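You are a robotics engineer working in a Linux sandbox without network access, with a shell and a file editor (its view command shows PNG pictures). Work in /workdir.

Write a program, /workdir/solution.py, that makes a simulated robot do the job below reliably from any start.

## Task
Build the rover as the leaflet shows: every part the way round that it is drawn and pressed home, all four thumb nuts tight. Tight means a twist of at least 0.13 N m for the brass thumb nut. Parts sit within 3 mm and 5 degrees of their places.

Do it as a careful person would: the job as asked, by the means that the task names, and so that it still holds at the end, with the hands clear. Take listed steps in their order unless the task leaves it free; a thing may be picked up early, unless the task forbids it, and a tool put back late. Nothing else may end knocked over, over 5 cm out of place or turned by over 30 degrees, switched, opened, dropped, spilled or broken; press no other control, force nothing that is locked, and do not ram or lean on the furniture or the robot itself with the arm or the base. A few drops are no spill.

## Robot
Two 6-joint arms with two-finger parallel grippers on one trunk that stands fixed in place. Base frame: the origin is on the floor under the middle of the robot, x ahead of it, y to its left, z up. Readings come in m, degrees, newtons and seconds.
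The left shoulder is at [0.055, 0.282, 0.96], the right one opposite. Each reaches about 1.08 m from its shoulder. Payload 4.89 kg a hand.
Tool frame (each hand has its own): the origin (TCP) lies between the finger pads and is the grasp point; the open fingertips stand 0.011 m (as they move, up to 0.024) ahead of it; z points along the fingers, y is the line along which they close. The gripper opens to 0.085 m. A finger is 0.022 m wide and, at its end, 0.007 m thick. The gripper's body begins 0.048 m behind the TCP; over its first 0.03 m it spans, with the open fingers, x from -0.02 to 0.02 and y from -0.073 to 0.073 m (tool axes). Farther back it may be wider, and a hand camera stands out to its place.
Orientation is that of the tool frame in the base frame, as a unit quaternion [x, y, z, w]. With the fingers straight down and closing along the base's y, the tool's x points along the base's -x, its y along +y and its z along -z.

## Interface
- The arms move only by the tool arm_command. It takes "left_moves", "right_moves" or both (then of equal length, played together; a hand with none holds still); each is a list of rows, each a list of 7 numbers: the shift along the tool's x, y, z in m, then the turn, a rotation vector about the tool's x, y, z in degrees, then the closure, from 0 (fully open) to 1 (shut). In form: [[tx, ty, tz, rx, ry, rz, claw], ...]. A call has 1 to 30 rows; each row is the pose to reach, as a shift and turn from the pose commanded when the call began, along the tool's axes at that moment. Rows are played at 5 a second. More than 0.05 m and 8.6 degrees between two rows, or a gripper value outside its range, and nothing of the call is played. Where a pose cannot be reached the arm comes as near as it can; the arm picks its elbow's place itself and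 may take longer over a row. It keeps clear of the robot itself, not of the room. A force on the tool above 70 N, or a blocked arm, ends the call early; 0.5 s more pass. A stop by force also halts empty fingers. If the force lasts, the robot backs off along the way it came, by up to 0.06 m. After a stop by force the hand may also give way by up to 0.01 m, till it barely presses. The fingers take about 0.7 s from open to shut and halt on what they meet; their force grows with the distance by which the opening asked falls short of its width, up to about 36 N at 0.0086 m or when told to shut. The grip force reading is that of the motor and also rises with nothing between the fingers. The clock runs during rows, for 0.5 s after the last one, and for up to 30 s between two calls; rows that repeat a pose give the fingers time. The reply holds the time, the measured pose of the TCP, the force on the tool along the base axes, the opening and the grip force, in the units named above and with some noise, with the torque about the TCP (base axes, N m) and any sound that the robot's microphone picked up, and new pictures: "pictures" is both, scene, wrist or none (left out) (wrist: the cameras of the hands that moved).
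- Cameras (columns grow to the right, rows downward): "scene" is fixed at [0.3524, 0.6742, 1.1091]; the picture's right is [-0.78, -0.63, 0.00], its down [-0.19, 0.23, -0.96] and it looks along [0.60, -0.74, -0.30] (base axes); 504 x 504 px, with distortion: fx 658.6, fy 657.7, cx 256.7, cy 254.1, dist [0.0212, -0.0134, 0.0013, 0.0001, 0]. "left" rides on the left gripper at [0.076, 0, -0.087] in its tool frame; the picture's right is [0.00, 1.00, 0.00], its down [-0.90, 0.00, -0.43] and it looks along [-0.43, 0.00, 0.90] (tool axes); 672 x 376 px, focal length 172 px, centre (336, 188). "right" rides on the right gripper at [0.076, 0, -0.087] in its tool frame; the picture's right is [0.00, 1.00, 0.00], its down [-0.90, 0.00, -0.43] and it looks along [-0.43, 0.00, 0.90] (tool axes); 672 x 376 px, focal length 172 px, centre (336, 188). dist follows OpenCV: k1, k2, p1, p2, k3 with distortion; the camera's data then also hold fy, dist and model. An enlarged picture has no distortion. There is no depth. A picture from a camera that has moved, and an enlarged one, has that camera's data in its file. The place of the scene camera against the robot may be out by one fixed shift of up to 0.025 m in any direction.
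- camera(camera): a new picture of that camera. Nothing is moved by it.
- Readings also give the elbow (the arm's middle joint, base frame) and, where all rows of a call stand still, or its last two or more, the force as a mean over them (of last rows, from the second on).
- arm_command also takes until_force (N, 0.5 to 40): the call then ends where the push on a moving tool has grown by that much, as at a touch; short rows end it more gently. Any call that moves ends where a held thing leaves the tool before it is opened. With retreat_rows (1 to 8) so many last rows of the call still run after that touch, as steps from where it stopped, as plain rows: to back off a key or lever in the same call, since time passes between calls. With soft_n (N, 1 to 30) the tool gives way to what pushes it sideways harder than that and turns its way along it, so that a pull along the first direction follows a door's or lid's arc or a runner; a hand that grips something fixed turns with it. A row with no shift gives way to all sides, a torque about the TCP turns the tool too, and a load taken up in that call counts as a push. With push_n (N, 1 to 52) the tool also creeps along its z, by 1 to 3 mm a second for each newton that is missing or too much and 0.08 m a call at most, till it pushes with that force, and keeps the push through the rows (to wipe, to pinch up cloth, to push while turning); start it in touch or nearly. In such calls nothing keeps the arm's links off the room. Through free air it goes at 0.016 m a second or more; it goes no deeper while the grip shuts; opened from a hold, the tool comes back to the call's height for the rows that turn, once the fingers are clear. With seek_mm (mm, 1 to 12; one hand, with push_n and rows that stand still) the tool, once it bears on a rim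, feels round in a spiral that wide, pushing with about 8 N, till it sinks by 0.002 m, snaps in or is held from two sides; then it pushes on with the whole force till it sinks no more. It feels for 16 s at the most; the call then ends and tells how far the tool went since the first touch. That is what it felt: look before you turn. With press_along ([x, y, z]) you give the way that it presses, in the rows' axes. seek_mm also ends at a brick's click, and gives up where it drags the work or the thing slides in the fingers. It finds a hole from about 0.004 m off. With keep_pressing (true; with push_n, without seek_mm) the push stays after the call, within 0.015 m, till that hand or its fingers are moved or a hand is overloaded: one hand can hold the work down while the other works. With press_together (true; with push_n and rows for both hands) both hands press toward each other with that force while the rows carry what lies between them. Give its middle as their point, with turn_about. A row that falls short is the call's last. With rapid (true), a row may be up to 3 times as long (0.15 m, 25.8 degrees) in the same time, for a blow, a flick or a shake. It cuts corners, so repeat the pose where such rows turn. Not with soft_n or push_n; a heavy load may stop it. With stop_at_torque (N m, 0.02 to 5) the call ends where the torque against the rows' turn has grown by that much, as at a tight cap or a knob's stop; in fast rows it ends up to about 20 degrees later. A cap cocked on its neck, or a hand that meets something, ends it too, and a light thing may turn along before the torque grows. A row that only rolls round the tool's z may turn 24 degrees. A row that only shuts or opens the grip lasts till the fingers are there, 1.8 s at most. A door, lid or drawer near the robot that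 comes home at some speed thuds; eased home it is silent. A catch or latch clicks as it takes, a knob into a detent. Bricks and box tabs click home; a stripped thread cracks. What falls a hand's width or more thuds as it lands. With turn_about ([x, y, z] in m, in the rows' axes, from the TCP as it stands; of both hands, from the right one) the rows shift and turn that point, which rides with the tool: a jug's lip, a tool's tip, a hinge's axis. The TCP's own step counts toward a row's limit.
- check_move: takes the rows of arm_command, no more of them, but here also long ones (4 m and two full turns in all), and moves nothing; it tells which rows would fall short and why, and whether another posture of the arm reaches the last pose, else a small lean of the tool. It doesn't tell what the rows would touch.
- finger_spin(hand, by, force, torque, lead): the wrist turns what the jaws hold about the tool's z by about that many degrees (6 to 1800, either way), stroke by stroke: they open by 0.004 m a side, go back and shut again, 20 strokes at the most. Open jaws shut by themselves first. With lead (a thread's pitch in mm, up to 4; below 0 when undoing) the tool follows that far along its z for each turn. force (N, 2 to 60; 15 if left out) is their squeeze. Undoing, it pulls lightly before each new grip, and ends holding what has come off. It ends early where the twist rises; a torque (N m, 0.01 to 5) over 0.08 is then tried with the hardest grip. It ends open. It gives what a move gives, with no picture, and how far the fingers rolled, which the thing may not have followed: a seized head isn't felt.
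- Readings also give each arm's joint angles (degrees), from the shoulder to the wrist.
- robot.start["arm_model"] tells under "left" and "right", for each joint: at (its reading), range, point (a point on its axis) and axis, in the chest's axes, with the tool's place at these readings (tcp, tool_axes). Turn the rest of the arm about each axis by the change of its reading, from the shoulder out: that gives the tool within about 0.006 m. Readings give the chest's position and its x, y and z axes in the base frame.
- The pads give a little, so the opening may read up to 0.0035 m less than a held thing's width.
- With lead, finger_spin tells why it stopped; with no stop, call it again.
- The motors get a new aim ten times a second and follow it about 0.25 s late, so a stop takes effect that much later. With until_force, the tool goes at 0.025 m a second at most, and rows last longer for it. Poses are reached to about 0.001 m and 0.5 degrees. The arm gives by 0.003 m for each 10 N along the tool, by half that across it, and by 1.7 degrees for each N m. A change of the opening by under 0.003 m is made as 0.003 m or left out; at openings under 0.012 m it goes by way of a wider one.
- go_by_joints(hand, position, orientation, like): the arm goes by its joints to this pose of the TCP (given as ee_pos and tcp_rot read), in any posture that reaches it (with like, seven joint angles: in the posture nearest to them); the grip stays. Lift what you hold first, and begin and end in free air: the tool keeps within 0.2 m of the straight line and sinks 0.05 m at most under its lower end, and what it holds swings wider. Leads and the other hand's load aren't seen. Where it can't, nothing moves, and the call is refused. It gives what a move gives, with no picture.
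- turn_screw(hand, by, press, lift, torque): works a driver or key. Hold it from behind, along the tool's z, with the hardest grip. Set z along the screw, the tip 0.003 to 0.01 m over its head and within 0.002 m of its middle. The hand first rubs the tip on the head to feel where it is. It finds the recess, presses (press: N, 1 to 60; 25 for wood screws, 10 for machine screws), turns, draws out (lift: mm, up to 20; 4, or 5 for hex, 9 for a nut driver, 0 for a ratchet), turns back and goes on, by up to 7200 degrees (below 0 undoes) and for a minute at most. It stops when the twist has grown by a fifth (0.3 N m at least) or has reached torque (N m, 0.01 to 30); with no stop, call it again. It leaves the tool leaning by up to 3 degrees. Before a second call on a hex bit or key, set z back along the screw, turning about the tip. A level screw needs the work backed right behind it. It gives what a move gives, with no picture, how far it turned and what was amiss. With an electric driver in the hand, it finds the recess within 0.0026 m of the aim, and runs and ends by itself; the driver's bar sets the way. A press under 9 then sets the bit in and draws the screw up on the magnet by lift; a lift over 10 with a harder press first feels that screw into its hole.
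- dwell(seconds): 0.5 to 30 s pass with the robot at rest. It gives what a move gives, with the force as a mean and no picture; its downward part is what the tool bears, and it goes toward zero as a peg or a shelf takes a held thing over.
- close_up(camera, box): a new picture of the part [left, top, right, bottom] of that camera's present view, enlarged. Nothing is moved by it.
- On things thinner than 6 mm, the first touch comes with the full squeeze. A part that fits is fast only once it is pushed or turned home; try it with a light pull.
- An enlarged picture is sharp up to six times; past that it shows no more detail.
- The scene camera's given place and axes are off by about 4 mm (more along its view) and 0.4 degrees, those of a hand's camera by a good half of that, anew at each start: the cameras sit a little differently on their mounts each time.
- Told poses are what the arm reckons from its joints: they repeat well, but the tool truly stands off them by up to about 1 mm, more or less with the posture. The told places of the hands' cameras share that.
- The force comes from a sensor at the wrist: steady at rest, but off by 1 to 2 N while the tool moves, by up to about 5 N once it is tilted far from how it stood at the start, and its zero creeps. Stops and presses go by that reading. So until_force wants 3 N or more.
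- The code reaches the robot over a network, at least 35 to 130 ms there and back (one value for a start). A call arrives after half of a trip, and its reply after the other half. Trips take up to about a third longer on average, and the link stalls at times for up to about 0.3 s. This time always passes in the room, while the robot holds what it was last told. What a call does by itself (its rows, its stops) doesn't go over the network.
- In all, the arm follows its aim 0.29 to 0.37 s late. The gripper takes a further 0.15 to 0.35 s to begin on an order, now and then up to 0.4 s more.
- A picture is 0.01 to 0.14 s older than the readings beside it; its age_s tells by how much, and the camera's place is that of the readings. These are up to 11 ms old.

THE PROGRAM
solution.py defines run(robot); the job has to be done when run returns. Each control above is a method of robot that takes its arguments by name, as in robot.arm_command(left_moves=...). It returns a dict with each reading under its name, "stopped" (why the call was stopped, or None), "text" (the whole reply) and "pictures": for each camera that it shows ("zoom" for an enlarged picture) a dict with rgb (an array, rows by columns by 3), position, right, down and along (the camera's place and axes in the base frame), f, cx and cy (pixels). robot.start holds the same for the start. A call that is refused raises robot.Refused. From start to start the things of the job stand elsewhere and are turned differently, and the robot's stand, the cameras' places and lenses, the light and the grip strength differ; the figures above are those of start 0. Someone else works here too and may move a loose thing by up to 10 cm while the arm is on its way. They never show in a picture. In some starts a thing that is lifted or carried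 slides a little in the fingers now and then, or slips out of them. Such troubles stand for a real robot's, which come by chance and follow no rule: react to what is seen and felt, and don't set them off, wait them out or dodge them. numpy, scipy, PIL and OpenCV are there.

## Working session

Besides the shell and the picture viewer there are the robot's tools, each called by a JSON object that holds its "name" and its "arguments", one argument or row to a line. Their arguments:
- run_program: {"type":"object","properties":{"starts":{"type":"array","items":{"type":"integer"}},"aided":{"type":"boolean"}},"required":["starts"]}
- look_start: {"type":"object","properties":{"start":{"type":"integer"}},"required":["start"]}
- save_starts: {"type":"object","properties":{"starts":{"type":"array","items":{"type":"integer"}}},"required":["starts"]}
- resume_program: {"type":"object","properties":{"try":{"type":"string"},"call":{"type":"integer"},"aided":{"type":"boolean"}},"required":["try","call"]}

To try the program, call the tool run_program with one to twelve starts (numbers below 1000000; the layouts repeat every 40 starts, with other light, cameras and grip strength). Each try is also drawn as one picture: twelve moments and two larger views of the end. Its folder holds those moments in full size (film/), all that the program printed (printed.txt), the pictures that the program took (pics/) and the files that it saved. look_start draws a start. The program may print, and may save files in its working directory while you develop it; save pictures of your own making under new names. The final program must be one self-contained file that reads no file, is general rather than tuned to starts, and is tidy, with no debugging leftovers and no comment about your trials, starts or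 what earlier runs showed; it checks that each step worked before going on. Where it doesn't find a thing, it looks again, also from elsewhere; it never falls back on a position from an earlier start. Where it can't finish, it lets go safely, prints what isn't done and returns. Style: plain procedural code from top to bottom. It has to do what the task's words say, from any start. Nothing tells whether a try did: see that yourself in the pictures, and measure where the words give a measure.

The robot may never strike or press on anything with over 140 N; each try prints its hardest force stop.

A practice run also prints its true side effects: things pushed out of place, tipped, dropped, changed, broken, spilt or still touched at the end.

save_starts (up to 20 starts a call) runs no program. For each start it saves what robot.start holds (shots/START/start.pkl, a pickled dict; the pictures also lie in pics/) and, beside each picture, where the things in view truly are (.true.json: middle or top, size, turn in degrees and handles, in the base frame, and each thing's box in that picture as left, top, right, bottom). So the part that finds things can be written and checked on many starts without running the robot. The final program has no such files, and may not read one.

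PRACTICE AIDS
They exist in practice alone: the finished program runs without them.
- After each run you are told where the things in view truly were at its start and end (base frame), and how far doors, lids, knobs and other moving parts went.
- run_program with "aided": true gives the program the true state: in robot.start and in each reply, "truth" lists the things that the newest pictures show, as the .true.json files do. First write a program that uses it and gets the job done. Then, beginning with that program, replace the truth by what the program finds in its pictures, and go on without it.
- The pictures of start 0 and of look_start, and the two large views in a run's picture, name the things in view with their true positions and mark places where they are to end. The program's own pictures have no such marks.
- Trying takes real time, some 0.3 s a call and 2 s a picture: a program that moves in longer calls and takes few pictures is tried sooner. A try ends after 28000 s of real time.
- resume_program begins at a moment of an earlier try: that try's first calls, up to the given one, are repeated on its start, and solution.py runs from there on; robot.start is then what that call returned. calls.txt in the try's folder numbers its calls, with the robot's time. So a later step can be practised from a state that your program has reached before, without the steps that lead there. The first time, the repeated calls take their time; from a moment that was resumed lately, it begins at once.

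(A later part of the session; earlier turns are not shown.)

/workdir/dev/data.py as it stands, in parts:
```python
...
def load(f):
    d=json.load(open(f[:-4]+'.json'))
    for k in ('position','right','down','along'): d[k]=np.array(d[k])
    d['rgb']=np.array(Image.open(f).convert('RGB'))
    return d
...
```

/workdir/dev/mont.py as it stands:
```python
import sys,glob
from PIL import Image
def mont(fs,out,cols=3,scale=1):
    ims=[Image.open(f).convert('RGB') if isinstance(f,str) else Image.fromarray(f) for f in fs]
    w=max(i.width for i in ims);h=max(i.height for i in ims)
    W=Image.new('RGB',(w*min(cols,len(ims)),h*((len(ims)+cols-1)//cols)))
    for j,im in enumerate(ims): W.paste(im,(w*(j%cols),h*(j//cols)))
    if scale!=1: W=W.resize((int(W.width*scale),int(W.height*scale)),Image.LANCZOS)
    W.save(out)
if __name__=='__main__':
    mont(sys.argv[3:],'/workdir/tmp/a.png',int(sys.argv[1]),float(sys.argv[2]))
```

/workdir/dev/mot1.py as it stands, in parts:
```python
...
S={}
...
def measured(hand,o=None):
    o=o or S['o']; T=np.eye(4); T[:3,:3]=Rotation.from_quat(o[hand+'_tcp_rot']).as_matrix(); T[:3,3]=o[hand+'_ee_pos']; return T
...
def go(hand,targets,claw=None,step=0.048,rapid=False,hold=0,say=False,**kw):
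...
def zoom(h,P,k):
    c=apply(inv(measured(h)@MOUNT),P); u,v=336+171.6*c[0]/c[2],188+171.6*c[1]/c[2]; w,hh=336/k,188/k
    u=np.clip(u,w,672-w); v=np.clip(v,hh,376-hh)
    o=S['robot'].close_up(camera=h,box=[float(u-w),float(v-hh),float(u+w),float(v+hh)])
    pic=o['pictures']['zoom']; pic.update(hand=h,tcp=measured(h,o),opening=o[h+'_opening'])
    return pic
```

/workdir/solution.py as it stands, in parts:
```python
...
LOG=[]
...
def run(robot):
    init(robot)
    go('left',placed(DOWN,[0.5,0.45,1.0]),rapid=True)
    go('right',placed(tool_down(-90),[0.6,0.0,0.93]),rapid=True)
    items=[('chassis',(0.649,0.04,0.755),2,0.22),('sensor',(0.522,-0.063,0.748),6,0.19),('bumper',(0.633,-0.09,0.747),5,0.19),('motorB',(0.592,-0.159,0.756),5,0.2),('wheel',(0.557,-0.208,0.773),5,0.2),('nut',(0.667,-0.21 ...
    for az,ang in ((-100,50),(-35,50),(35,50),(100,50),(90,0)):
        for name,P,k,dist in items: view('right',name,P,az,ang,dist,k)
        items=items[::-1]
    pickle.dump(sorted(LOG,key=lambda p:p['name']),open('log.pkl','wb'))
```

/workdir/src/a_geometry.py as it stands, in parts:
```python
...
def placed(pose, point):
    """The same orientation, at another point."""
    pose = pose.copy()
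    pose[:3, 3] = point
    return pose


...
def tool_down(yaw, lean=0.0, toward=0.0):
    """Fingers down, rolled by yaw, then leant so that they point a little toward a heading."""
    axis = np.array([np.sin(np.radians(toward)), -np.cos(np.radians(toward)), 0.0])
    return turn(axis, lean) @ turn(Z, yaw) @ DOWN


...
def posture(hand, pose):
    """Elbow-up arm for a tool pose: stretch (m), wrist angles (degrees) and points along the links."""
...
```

{"name": "run_program", "arguments": {
  "starts": [34]
}}

```text
start 34: the program crashed; ended at 7 s after 6 calls; force stops 0; side effects: none; picture: runs/011_start34/film.png
truly, at the start (base frame, m): rover chassis middle [0.649, 0.04, 0.767], turned -95.0 degrees; orange nine volt battery middle [0.543, 0.36, 0.753], turned -89.0 degrees; white spacer middle [0.758, 0.173, 0.754], turned -2.0 degrees; white spacer middle [0.541, 0.401, 0.759], turned 148.0 degrees; white spacer middle [0.604, 0.367, 0.759], turned -52.0 degrees; white spacer middle [0.49, 0.372, 0.759], turned 84.0 degrees; teal deck middle [0.712, 0.314, 0.764], turned 12.0 degrees; red-ended gear motor middle [0.529, 0.242, 0.756], turned -89.0 degrees; rover wheel middle [0.543, 0.283, 0.773], turned -91.0 degrees; blue-ended gear motor middle [0.592, -0.159, 0.756], turned -98.0 degrees; rover wheel middle [0.557, -0.208, 0.773], turned -92.0 degrees; red bumper middle [0.633, -0.09, 0.747], turned 15.0 degrees; brass thumb nut middle [0.716, -0.131, 0.751], turned -70.0 degrees; brass thumb nut middle [0.667, -0.216, 0.75], turned -62.0 degrees; brass thumb nut middle [0.718, -0.248, 0.75], turned 65.0 degrees; brass thumb nut middle [0.75, -0.304, 0.75], turned 171.0 degrees
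truly, at the end (base frame, m): rover chassis middle [0.649, 0.04, 0.767], turned -95.0 degrees; orange nine volt battery middle [0.543, 0.36, 0.753], turned -89.0 degrees; white spacer middle [0.758, 0.173, 0.754], turned -2.0 degrees; white spacer middle [0.541, 0.401, 0.759], turned 148.0 degrees; white spacer middle [0.604, 0.367, 0.759], turned -52.0 degrees; white spacer middle [0.49, 0.372, 0.759], turned 84.0 degrees; teal deck middle [0.712, 0.314, 0.764], turned 12.0 degrees; red-ended gear motor middle [0.529, 0.242, 0.756], turned -89.0 degrees; rover wheel middle [0.543, 0.283, 0.773], turned -91.0 degrees; blue-ended gear motor middle [0.592, -0.159, 0.756], turned -98.0 degrees; rover wheel middle [0.557, -0.208, 0.773], turned -92.0 degrees; red bumper middle [0.633, -0.09, 0.747], turned 15.0 degrees; brass thumb nut middle [0.716, -0.131, 0.751], turned -70.0 degrees; brass thumb nut middle [0.667, -0.216, 0.75], turned -62.0 degrees; brass thumb nut middle [0.718, -0.248, 0.75], turned 65.0 degrees; brass thumb nut middle [0.75, -0.304, 0.75], turned 171.0 degrees
right 3 rows dt 1.6 err [-0.3 -0.4 -0.6] [ 0.1 -0.  -0. ] F [-1.0, 0.5, 0.8] T [-0.05, -0.13, 0.04] open 0.0852 0.0  
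[ 0.1 -0.  -0.4]
[ 0.1 -0.  -0.4]
Traceback (most recent call last):
  File "solution.py", line 175, in run
    for name,P,k,dist in items: view('right',name,P,az,ang,dist,k)
                                ~~~~^^^^^^^^^^^^^^^^^^^^^^^^^^^^^^
  File "solution.py", line 168, in view
    pic=zoom(h,P,k); pic.update(name=name); LOG.append(pic)
  File "solution.py", line 155, in zoom
    pic=o['pictures']['zoom']; pic.update(hand=h,tcp=measured(h,o),opening=o[h+'_opening'])
                                                     ~~~~~~~~^^^^^
  File "solution.py", line 114, in measured
    o=o or S['o']; T=np.eye(4); T[:3,:3]=Rotation.from_quat(o[hand+'_tcp_rot']).as_matrix(); T[:3,3]=o[hand+'_ee_pos']; return T
                                                            ~^^^^^^^^^^^^^^^^^
KeyError: 'right_tcp_rot'
```

View /workdir/tmp/a.png

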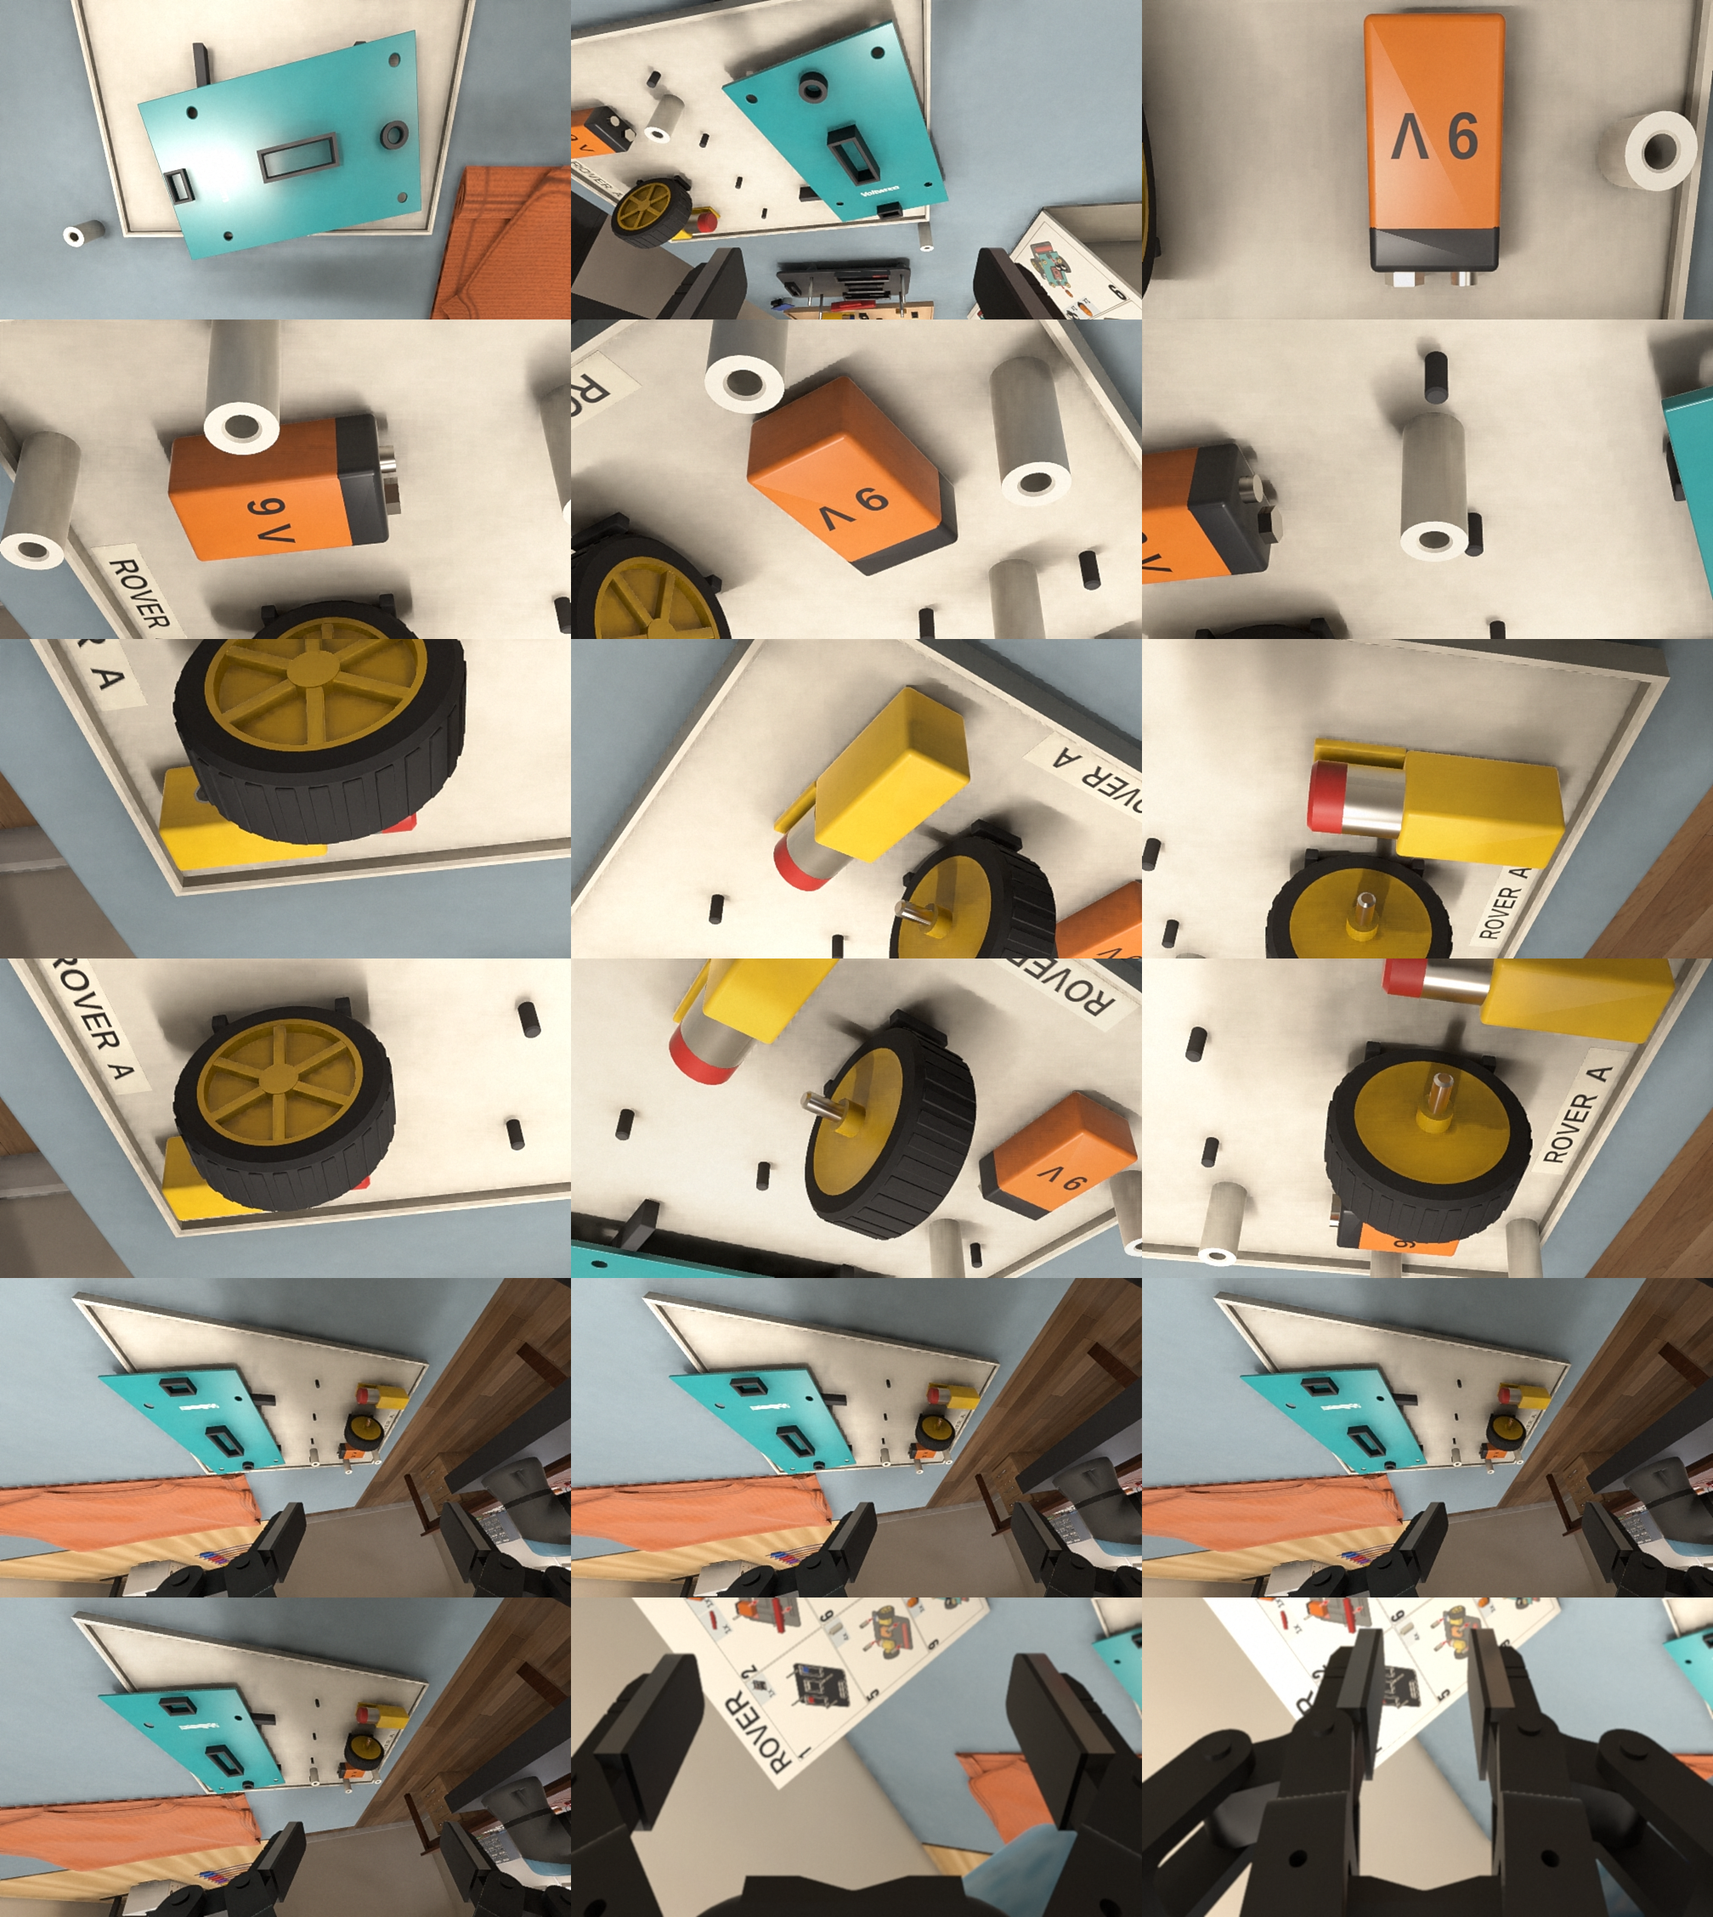

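```bash
cd /workdir; sed -i "s/tcp=measured(h,o),opening=o\[h+'_opening'\]/tcp=measured(h),opening=S['o'][h+'_opening']/" dev/mot1.py solution.py
python3 - <<'E'
s=open('/workdir/solution.py').read()
s=s.replace("    pickle.dump(sorted","""    go('right',placed(tool_down(0),[0.55,-0.03,0.95]),rapid=True)
    go('left',placed(tool_down(-90,65,-90),[0.55,0.16,1.04]),rapid=True,hold=1,say=True)
    for yaw in (0,90):
        for c in (0,0.7):
            go('right',placed(tool_down(yaw),[0.55,-0.03,0.95]),claw=c,hold=5,rapid=True)
            pic=zoom('left',(0.55,-0.03,1.03),1.5); pic.update(name='zgripper',other=measured('right'),opening=S['o']['right_opening']); LOG.append(pic)
    pickle.dump(sorted""")
open('/workdir/solution.py','w').write(s)
E
```

```text
(no output)
```

{"name": "run_program", "arguments": {
  "starts": [34]
}}

```text
start 34: the program ran to its end; ended at 92 s after 108 calls; force stops 0; side effects: none; picture: runs/012_start34/film.png
truly, at the start (base frame, m): rover chassis middle [0.649, 0.04, 0.767], turned -95.0 degrees; orange nine volt battery middle [0.543, 0.36, 0.753], turned -89.0 degrees; white spacer middle [0.758, 0.173, 0.754], turned -2.0 degrees; white spacer middle [0.541, 0.401, 0.759], turned 148.0 degrees; white spacer middle [0.604, 0.367, 0.759], turned -52.0 degrees; white spacer middle [0.49, 0.372, 0.759], turned 84.0 degrees; teal deck middle [0.712, 0.314, 0.764], turned 12.0 degrees; red-ended gear motor middle [0.529, 0.242, 0.756], turned -89.0 degrees; rover wheel middle [0.543, 0.283, 0.773], turned -91.0 degrees; blue-ended gear motor middle [0.592, -0.159, 0.756], turned -98.0 degrees; rover wheel middle [0.557, -0.208, 0.773], turned -92.0 degrees; red bumper middle [0.633, -0.09,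 0.747], turned 15.0 degrees; brass thumb nut middle [0.716, -0.131, 0.751], turned -70.0 degrees; brass thumb nut middle [0.667, -0.216, 0.75], turned -62.0 degrees; brass thumb nut middle [0.718, -0.248, 0.75], turned 65.0 degrees; brass thumb nut middle [0.75, -0.304, 0.75], turned 171.0 degrees
truly, at the end (base frame, m): rover chassis middle [0.649, 0.04, 0.767], turned -95.0 degrees; orange nine volt battery middle [0.543, 0.36, 0.753], turned -89.0 degrees; white spacer middle [0.758, 0.173, 0.754], turned -2.0 degrees; white spacer middle [0.541, 0.401, 0.759], turned 148.0 degrees; white spacer middle [0.604, 0.367, 0.759], turned -52.0 degrees; white spacer middle [0.49, 0.372, 0.759], turned 84.0 degrees; teal deck middle [0.712, 0.314, 0.764], turned 12.0 degrees; red-ended gear motor middle [0.529, 0.242, 0.756], turned -89.0 degrees; rover wheel middle [0.543, 0.283, 0.773], turned -91.0 degrees; blue-ended gear motor middle [0.592, -0.159, 0.756], turned -98.0 degrees; rover wheel middle [0.557, -0.208, 0.773], turned -92.0 degrees; red bumper middle [0.633, -0.09, 0.747], turned 15.0 degrees; brass thumb nut middle [0.716, -0.131, 0.751], turned -70.0 degrees; brass thumb nut middle [0.667, -0.216, 0.75], turned -62.0 degrees; brass thumb nut middle [0.718, -0.248, 0.75], turned 65.0 degrees; brass thumb nut middle [0.75, -0.304, 0.75], turned 171.0 degrees
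right 3 rows dt 1.5 err [ 0.  -1.  -0.1] [ 0.   0.1 -0. ] F [-0.9, 0.4, 0.6] T [-0.04, -0.12, 0.05] open 0.0852 0.0  
[ 0.4 -0.5 -0.1]
[ 0.4 -0.5 -0.1]
right 3 rows dt 2.6 err [ 0.9 -0.3  0.3] [ 0.   0.1 -0. ] F [-0.4, 1.2, 0.1] T [-0.17, -0.04, 0.01] open 0.0852 0.0  
[ 0.9 -0.3  0.3]
[ 1.  -0.3  0.3]
right 2 rows dt 1.3 err [ 0.4  0.3 -0.1] [ 0.1 -0.  -0. ] F [-1.2, 0.5, 0.2] T [-0.07, -0.15, 0.07] open 0.0852 0.0  
[ 0.3  0.2 -0.3]
[ 0.3  0.2 -0.3]
right 2 rows dt 1.2 err [ 0.5 -0.1 -0.1] [0.  0.  0.1] F [-0.7, 1.2, 0.3] T [-0.14, -0.1, 0.04] open 0.0852 0.2  
right 2 rows dt 1.3 err [-0.   0.1  0.2] [0.  0.  0.1] F [-0.3, 1.1, 0.1] T [-0.16, -0.04, 0.02] open 0.0852 0.1  
right 2 rows dt 1.3 err [ 0.5  0.3 -0. ] [ 0.2 -0.1  0. ] F [-1.4, 1.4, 0.5] T [-0.19, -0.18, 0.08] open 0.0852 0.2  
left 6 rows dt 1.9 err [ 0.3 -0.6 -0.5] [ 0.   0.2 -0.2] F [2.2, 3.1, -1.0] T [-0.36, 0.11, -0.27] open 0.0852 0.0
```

```bash
cd /workdir; python3 -c "
import sys,pickle,glob; sys.path.insert(0,'dev')
from mont import mont
L=pickle.load(open(glob.glob('runs/012*/log.pkl')[0],'rb'))
print([(i,p['name']) for i,p in enumerate(L) if i==0 or L[i-1]['name']!=p['name']])
mont([p['rgb'] for p in L if p['name'] in ('board','sensor','lamp')]+[p['rgb'] for p in L if p['name'] in ('zgripper')][1:],'tmp/a.png',3,0.85)"
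```

```text
[(0, 'board'), (5, 'bumper'), (10, 'chassis'), (15, 'lamp'), (20, 'motorB'), (25, 'nut'), (30, 'sensor'), (35, 'trayB'), (40, 'wheel'), (45, 'zgripper')]
```

View /workdir/tmp/a.png

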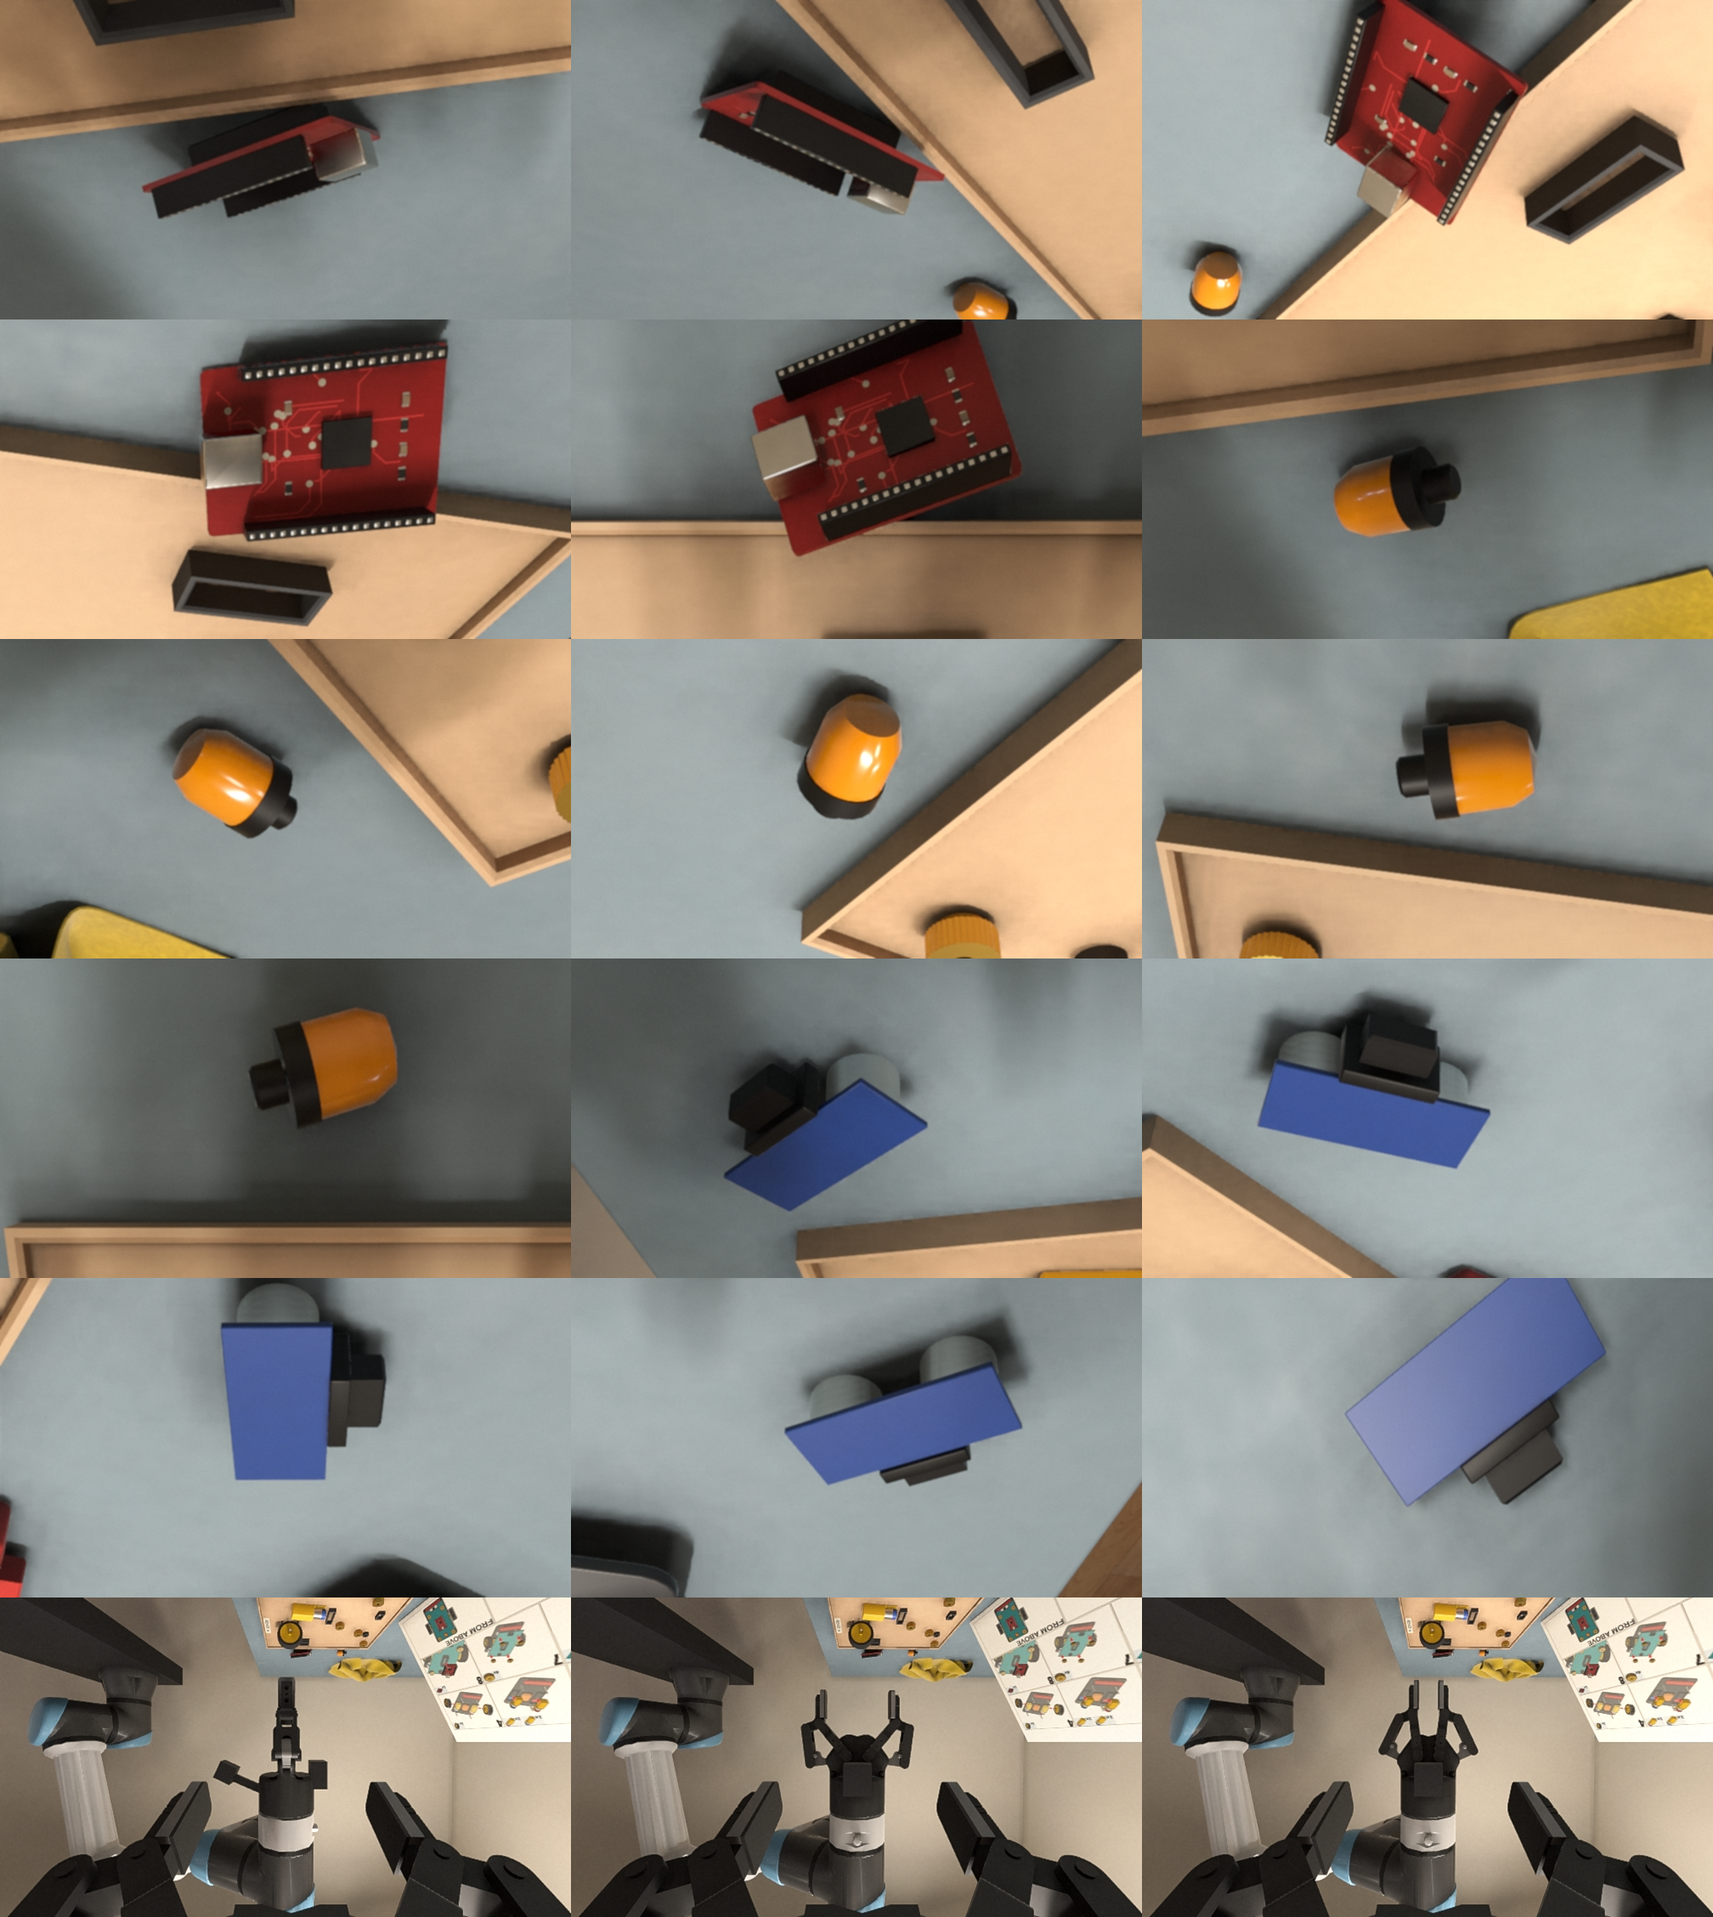

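```bash
cd /workdir; ls; ls src dev runs | head -100
```

```text
dev
pics
runs
shots
solution.py
src
start0
tmp
tools_truth.py
dev:
data.py
kin0.py
lib0.py
mont.py
mot1.py

runs:
003_start3
004_start3
005_start0
005_start1
006_start0
006_start1
006_start2
006_start3
007_start10
007_start11
007_start12
007_start13
007_start14
007_start15
007_start4
007_start5
007_start6
007_start7
007_start8
007_start9
008_start16
008_start17
008_start18
008_start19
008_start20
008_start21
008_start22
008_start23
008_start24
008_start25
008_start26
008_start27
009_start28
009_start29
009_start30
009_start31
009_start32
009_start33
009_start34
009_start35
009_start36
009_start37
009_start38
009_start39
010_start34
011_start34
012_start34

src:
a_geometry.py
```

```bash
cd /workdir; cat src/a_geometry.py; cat dev/mot1.py; cat dev/data.py; cat dev/mont.py; cat tools_truth.py
```

```text
import cv2
import numpy as np
from scipy import ndimage
from scipy.spatial.transform import Rotation

# ---------------------------------------------------------------- frames

MM = 0.001
X, Y, Z = np.eye(3)
inv = np.linalg.inv


def norm(v):
    return np.sqrt((np.asarray(v, float) ** 2).sum(-1))


def unit(v):
    return np.asarray(v, float) / np.maximum(norm(v), 1e-12)[..., None]


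def shift(x=0.0, y=0.0, z=0.0):
    pose = np.eye(4)
    pose[:3, 3] = x, y, z
    return pose


def turn(axis, degrees):
    pose = np.eye(4)
    pose[:3, :3] = cv2.Rodrigues(np.radians(degrees) * np.asarray(axis, float))[0]
    return pose


def placed(pose, point):
    """The same orientation, at another point."""
    pose = pose.copy()
    pose[:3, 3] = point
    return pose


def apply(pose, points):
    return np.asarray(points, float) @ pose[:3, :3].T + pose[:3, 3]


def rotvec(pose):
    return np.degrees(Rotation.from_matrix(pose[:3, :3]).as_rotvec())


def swing(a, b):
    """The smallest turn that takes direction a to direction b."""
    axis = np.cross(a, b)
    return turn(unit(axis), np.degrees(np.arctan2(norm(axis), np.dot(a, b))))


def heading(v):
    return np.degrees(np.arctan2(v[1], v[0]))


def angle(a, b):
    return np.degrees(np.arccos(np.clip(np.dot(unit(a), unit(b)), -1, 1)))


def wrap(degrees):
    return (degrees + 180.0) % 360.0 - 180.0


DOWN = turn(Y, 180)


def tool_down(yaw, lean=0.0, toward=0.0):
    """Fingers down, rolled by yaw, then leant so that they point a little toward a heading."""
    axis = np.array([np.sin(np.radians(toward)), -np.cos(np.radians(toward)), 0.0])
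    return turn(axis, lean) @ turn(Z, yaw) @ DOWN


# ---------------------------------------------------------------- arm kinematics

HANDS = ("left", "right")
SIDE = {"left": 1.0, "right": -1.0}
OTHER = {"left": "right", "right": "left"}
UPPER_ARM, FOREARM = 0.4254, 0.392


def posture(hand, pose):
    """Elbow-up arm for a tool pose: stretch (m), wrist angles (degrees) and points along the links."""
    side = SIDE[hand]
    base = np.array([0.06, 0.42 * side, 0.96])
    y, z = pose[:3, 1], pose[:3, 2]
    wrist = pose[:3, 3] - 0.242 * z
    to_wrist = wrist - base
    swivel = np.arctan2(to_wrist[1], to_wrist[0]) + side * np.arcsin(min(1.0, 0.134 / norm(to_wrist[:2])))
    ahead = np.array([np.cos(swivel), np.sin(swivel), 0.0])
    across = np.array([-ahead[1], ahead[0], 0.0])
    link = unit(np.cross(z, across))
    knuckle = wrist - 0.1 * link
    out, up = (knuckle - base) @ ahead, knuckle[2] - base[2]
    stretch = np.hypot(out, up)
    bend = np.arccos(np.clip((stretch**2 - UPPER_ARM**2 - FOREARM**2) / (2 * UPPER_ARM * FOREARM), -1, 1))
    raised = np.arctan2(up, out) + np.arctan2(FOREARM * np.sin(bend), UPPER_ARM + FOREARM * np.cos(bend))
    zero = np.cross(link, z)
    return {
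        "stretch": stretch,
        "pitch": np.degrees(np.arctan2(link[2], link @ ahead) + np.pi / 2 - raised + bend),
        "yaw": np.degrees(np.arccos(np.clip(-side * (z @ across), -1, 1))),
        "roll": np.degrees(np.arctan2(np.cross(zero, y) @ z, zero @ y)),
        "wrist": wrist,
        "knuckle": knuckle,
        "forearm": base + out * ahead + up * Z,
        "elbow": base + UPPER_ARM * (np.cos(raised) * ahead + np.sin(raised) * Z),
    }
import time,pickle
S={}
ARM={h:{} for h in HANDS}
def measured(hand,o=None):
    o=o or S['o']; T=np.eye(4); T[:3,:3]=Rotation.from_quat(o[hand+'_tcp_rot']).as_matrix(); T[:3,3]=o[hand+'_ee_pos']; return T
def init(robot):
    S['robot']=robot;S['o']=robot.start
    for h in HANDS:
        ARM[h].update(pose=measured(h),claw=float(np.clip(1-robot.start[h+'_opening']/0.0853,0,1)))
def between(hand,a,b,step,degrees):
    rel=inv(a)@b
    tip=swing(Z,rel[:3,2]); tv=rotvec(tip)
    twist=heading((inv(tip)@rel)[:3,0])
    want=posture(hand,b)['roll']-posture(hand,a)['roll']
    twist+=360*round((want-twist)/360)
    n=int(max(1,np.ceil(norm(rel[:3,3])/step),np.ceil(np.hypot(norm(tv),twist)*1.03/degrees)))
    return [placed(a@turn(unit(tv),norm(tv)*s)@turn(Z,twist*s),a[:3,3]+s*(b[:3,3]-a[:3,3])) for s in np.arange(1,n+1)/n]
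def go(hand,targets,claw=None,step=0.048,rapid=False,hold=0,say=False,**kw):
    arm=ARM[hand]
    if isinstance(targets,np.ndarray): targets=[targets]
    claw=arm['claw'] if claw is None else claw
    k=2.9 if rapid else 1
    poses=[];a=arm['pose']
    for b in targets:
        poses+=between(hand,a,b,step*k,8.4*k); a=b
    poses+=[a]*hold
    if rapid: kw['rapid']=True
    while poses:
        part,poses=poses[:30],poses[30:]
        rows=[]
        for p in part:
            rel=inv(arm['pose'])@p; rows.append([float(v) for v in (*rel[:3,3],*rotvec(rel),claw)])
        t0=S['o']['t']
        o=S['o']=S['robot'].arm_command(**{hand+'_moves':rows},pictures='none',**kw)
        arm['pose']=part[-1]; arm['claw']=claw
        e=inv(arm['pose'])@measured(hand)
        if say: print(hand,len(rows),'rows dt %.1f'%(o['t']-t0),'err',np.round((measured(hand)-arm['pose'])[:3,3]*1e3,1),np.round(rotvec(e),1),'F',o[hand+'_wrist_force'],'T',o[hand+'_torque'],'open',o[hand+'_opening'],o[hand+'_gripper_force'],o['stopped'] or '',{k:v for k,v in o.items() if 'sound' in k or 'hear' in k} or '')
        if o['stopped']:
            arm['pose']=measured(hand); break
    return o
MOUNT=np.array([[0,-0.9024,-0.4308,0.076],[1,0,0,0],[0,-0.4308,0.9024,-0.087],[0,0,0,1.]])
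def zoom(h,P,k):
    c=apply(inv(measured(h)@MOUNT),P); u,v=336+171.6*c[0]/c[2],188+171.6*c[1]/c[2]; w,hh=336/k,188/k
    u=np.clip(u,w,672-w); v=np.clip(v,hh,376-hh)
    o=S['robot'].close_up(camera=h,box=[float(u-w),float(v-hh),float(u+w),float(v+hh)])
    pic=o['pictures']['zoom']; pic.update(hand=h,tcp=measured(h),opening=S['o'][h+'_opening'])
    return pic
import json,glob,numpy as np,sys
from PIL import Image
sys.path.insert(0,'/workdir')
def load(f):
    d=json.load(open(f[:-4]+'.json'))
    for k in ('position','right','down','along'): d[k]=np.array(d[k])
    d['rgb']=np.array(Image.open(f).convert('RGB'))
    return d
def stitch(ts):
    cx=max(t['cx'] for t in ts); cy=max(t['cy'] for t in ts)
    offs=[(int(round(cx-t['cx'])),int(round(cy-t['cy']))) for t in ts]
    W=max(o[0] for o in offs)+672;H=max(o[1] for o in offs)+376
    im=np.zeros((H,W,3),np.uint8)
    for (u,v),t in zip(offs,ts): im[v:v+376,u:u+672]=t['rgb']
    d=dict(ts[0]); d.update(rgb=im,cx=cx,cy=cy); return d
def survey(i):
    run=[r for r in sorted(glob.glob(f'/workdir/runs/*_start{i}')) if 6<=int(r.split('/')[-1][:3])<=9][0]
    fs=sorted(glob.glob(run+'/pics/*zoom.png'))
    ps=[load(f) for f in fs]
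    return ps[:2],[stitch(ps[2+4*k:6+4*k]) for k in range(6)]
import cv2
def proj(pic,P):
    d=np.asarray(P,float)-pic['position']; z=d@pic['along']
    return np.stack([pic['cx']+pic['f']*(d@pic['right'])/z,pic['cy']+pic['f']*(d@pic['down'])/z],-1)
def ortho(pic,x0,x1,y0,y1,z,res):
    X,Y=np.meshgrid(np.arange(x1,x0,-res),np.arange(y1,y0,-res),indexing='ij')
    uv=proj(pic,np.stack([X,Y,0*X+z],-1)).astype(np.float32)-0.5
    return cv2.remap(pic['rgb'],uv[...,0],uv[...,1],cv2.INTER_LINEAR)
import sys,glob
from PIL import Image
def mont(fs,out,cols=3,scale=1):
    ims=[Image.open(f).convert('RGB') if isinstance(f,str) else Image.fromarray(f) for f in fs]
    w=max(i.width for i in ims);h=max(i.height for i in ims)
    W=Image.new('RGB',(w*min(cols,len(ims)),h*((len(ims)+cols-1)//cols)))
    for j,im in enumerate(ims): W.paste(im,(w*(j%cols),h*(j//cols)))
    if scale!=1: W=W.resize((int(W.width*scale),int(W.height*scale)),Image.LANCZOS)
    W.save(out)
if __name__=='__main__':
    mont(sys.argv[3:],'/workdir/tmp/a.png',int(sys.argv[1]),float(sys.argv[2]))
import json,glob,collections
def truth(i):
    out={}
    for c in ('scene','left','right'):
        for t in json.load(open(f'/workdir/shots/{i}/pics/000_{c}.true.json'))['things']:
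            out[(t['name'],tuple(t['centre']))]=t
    return list(out.values())
if __name__=='__main__':
    by=collections.defaultdict(list)
    for i in range(40):
        for t in truth(i): by[t['name']].append((i,t))
    for n,l in by.items():
        print('==',n,len(l),set(tuple(t['size']) for i,t in l), set(k for i,t in l for k in t))
        if 'spacer' in n or 'nut' in n:
            print([ (i,t['centre'],t['tilt']) for i,t in l if t['tilt']>2])
            import numpy as np
            c=np.array([t['centre'] for i,t in l]);print(c.min(0),c.max(0))
            continue
        print('; '.join(f"{i}: {t['centre'][0]:.3f} {t['centre'][1]:.3f} {t['centre'][2]:.3f} y{t['yaw']:.0f} t{t['tilt']}" for i,t in l))
```

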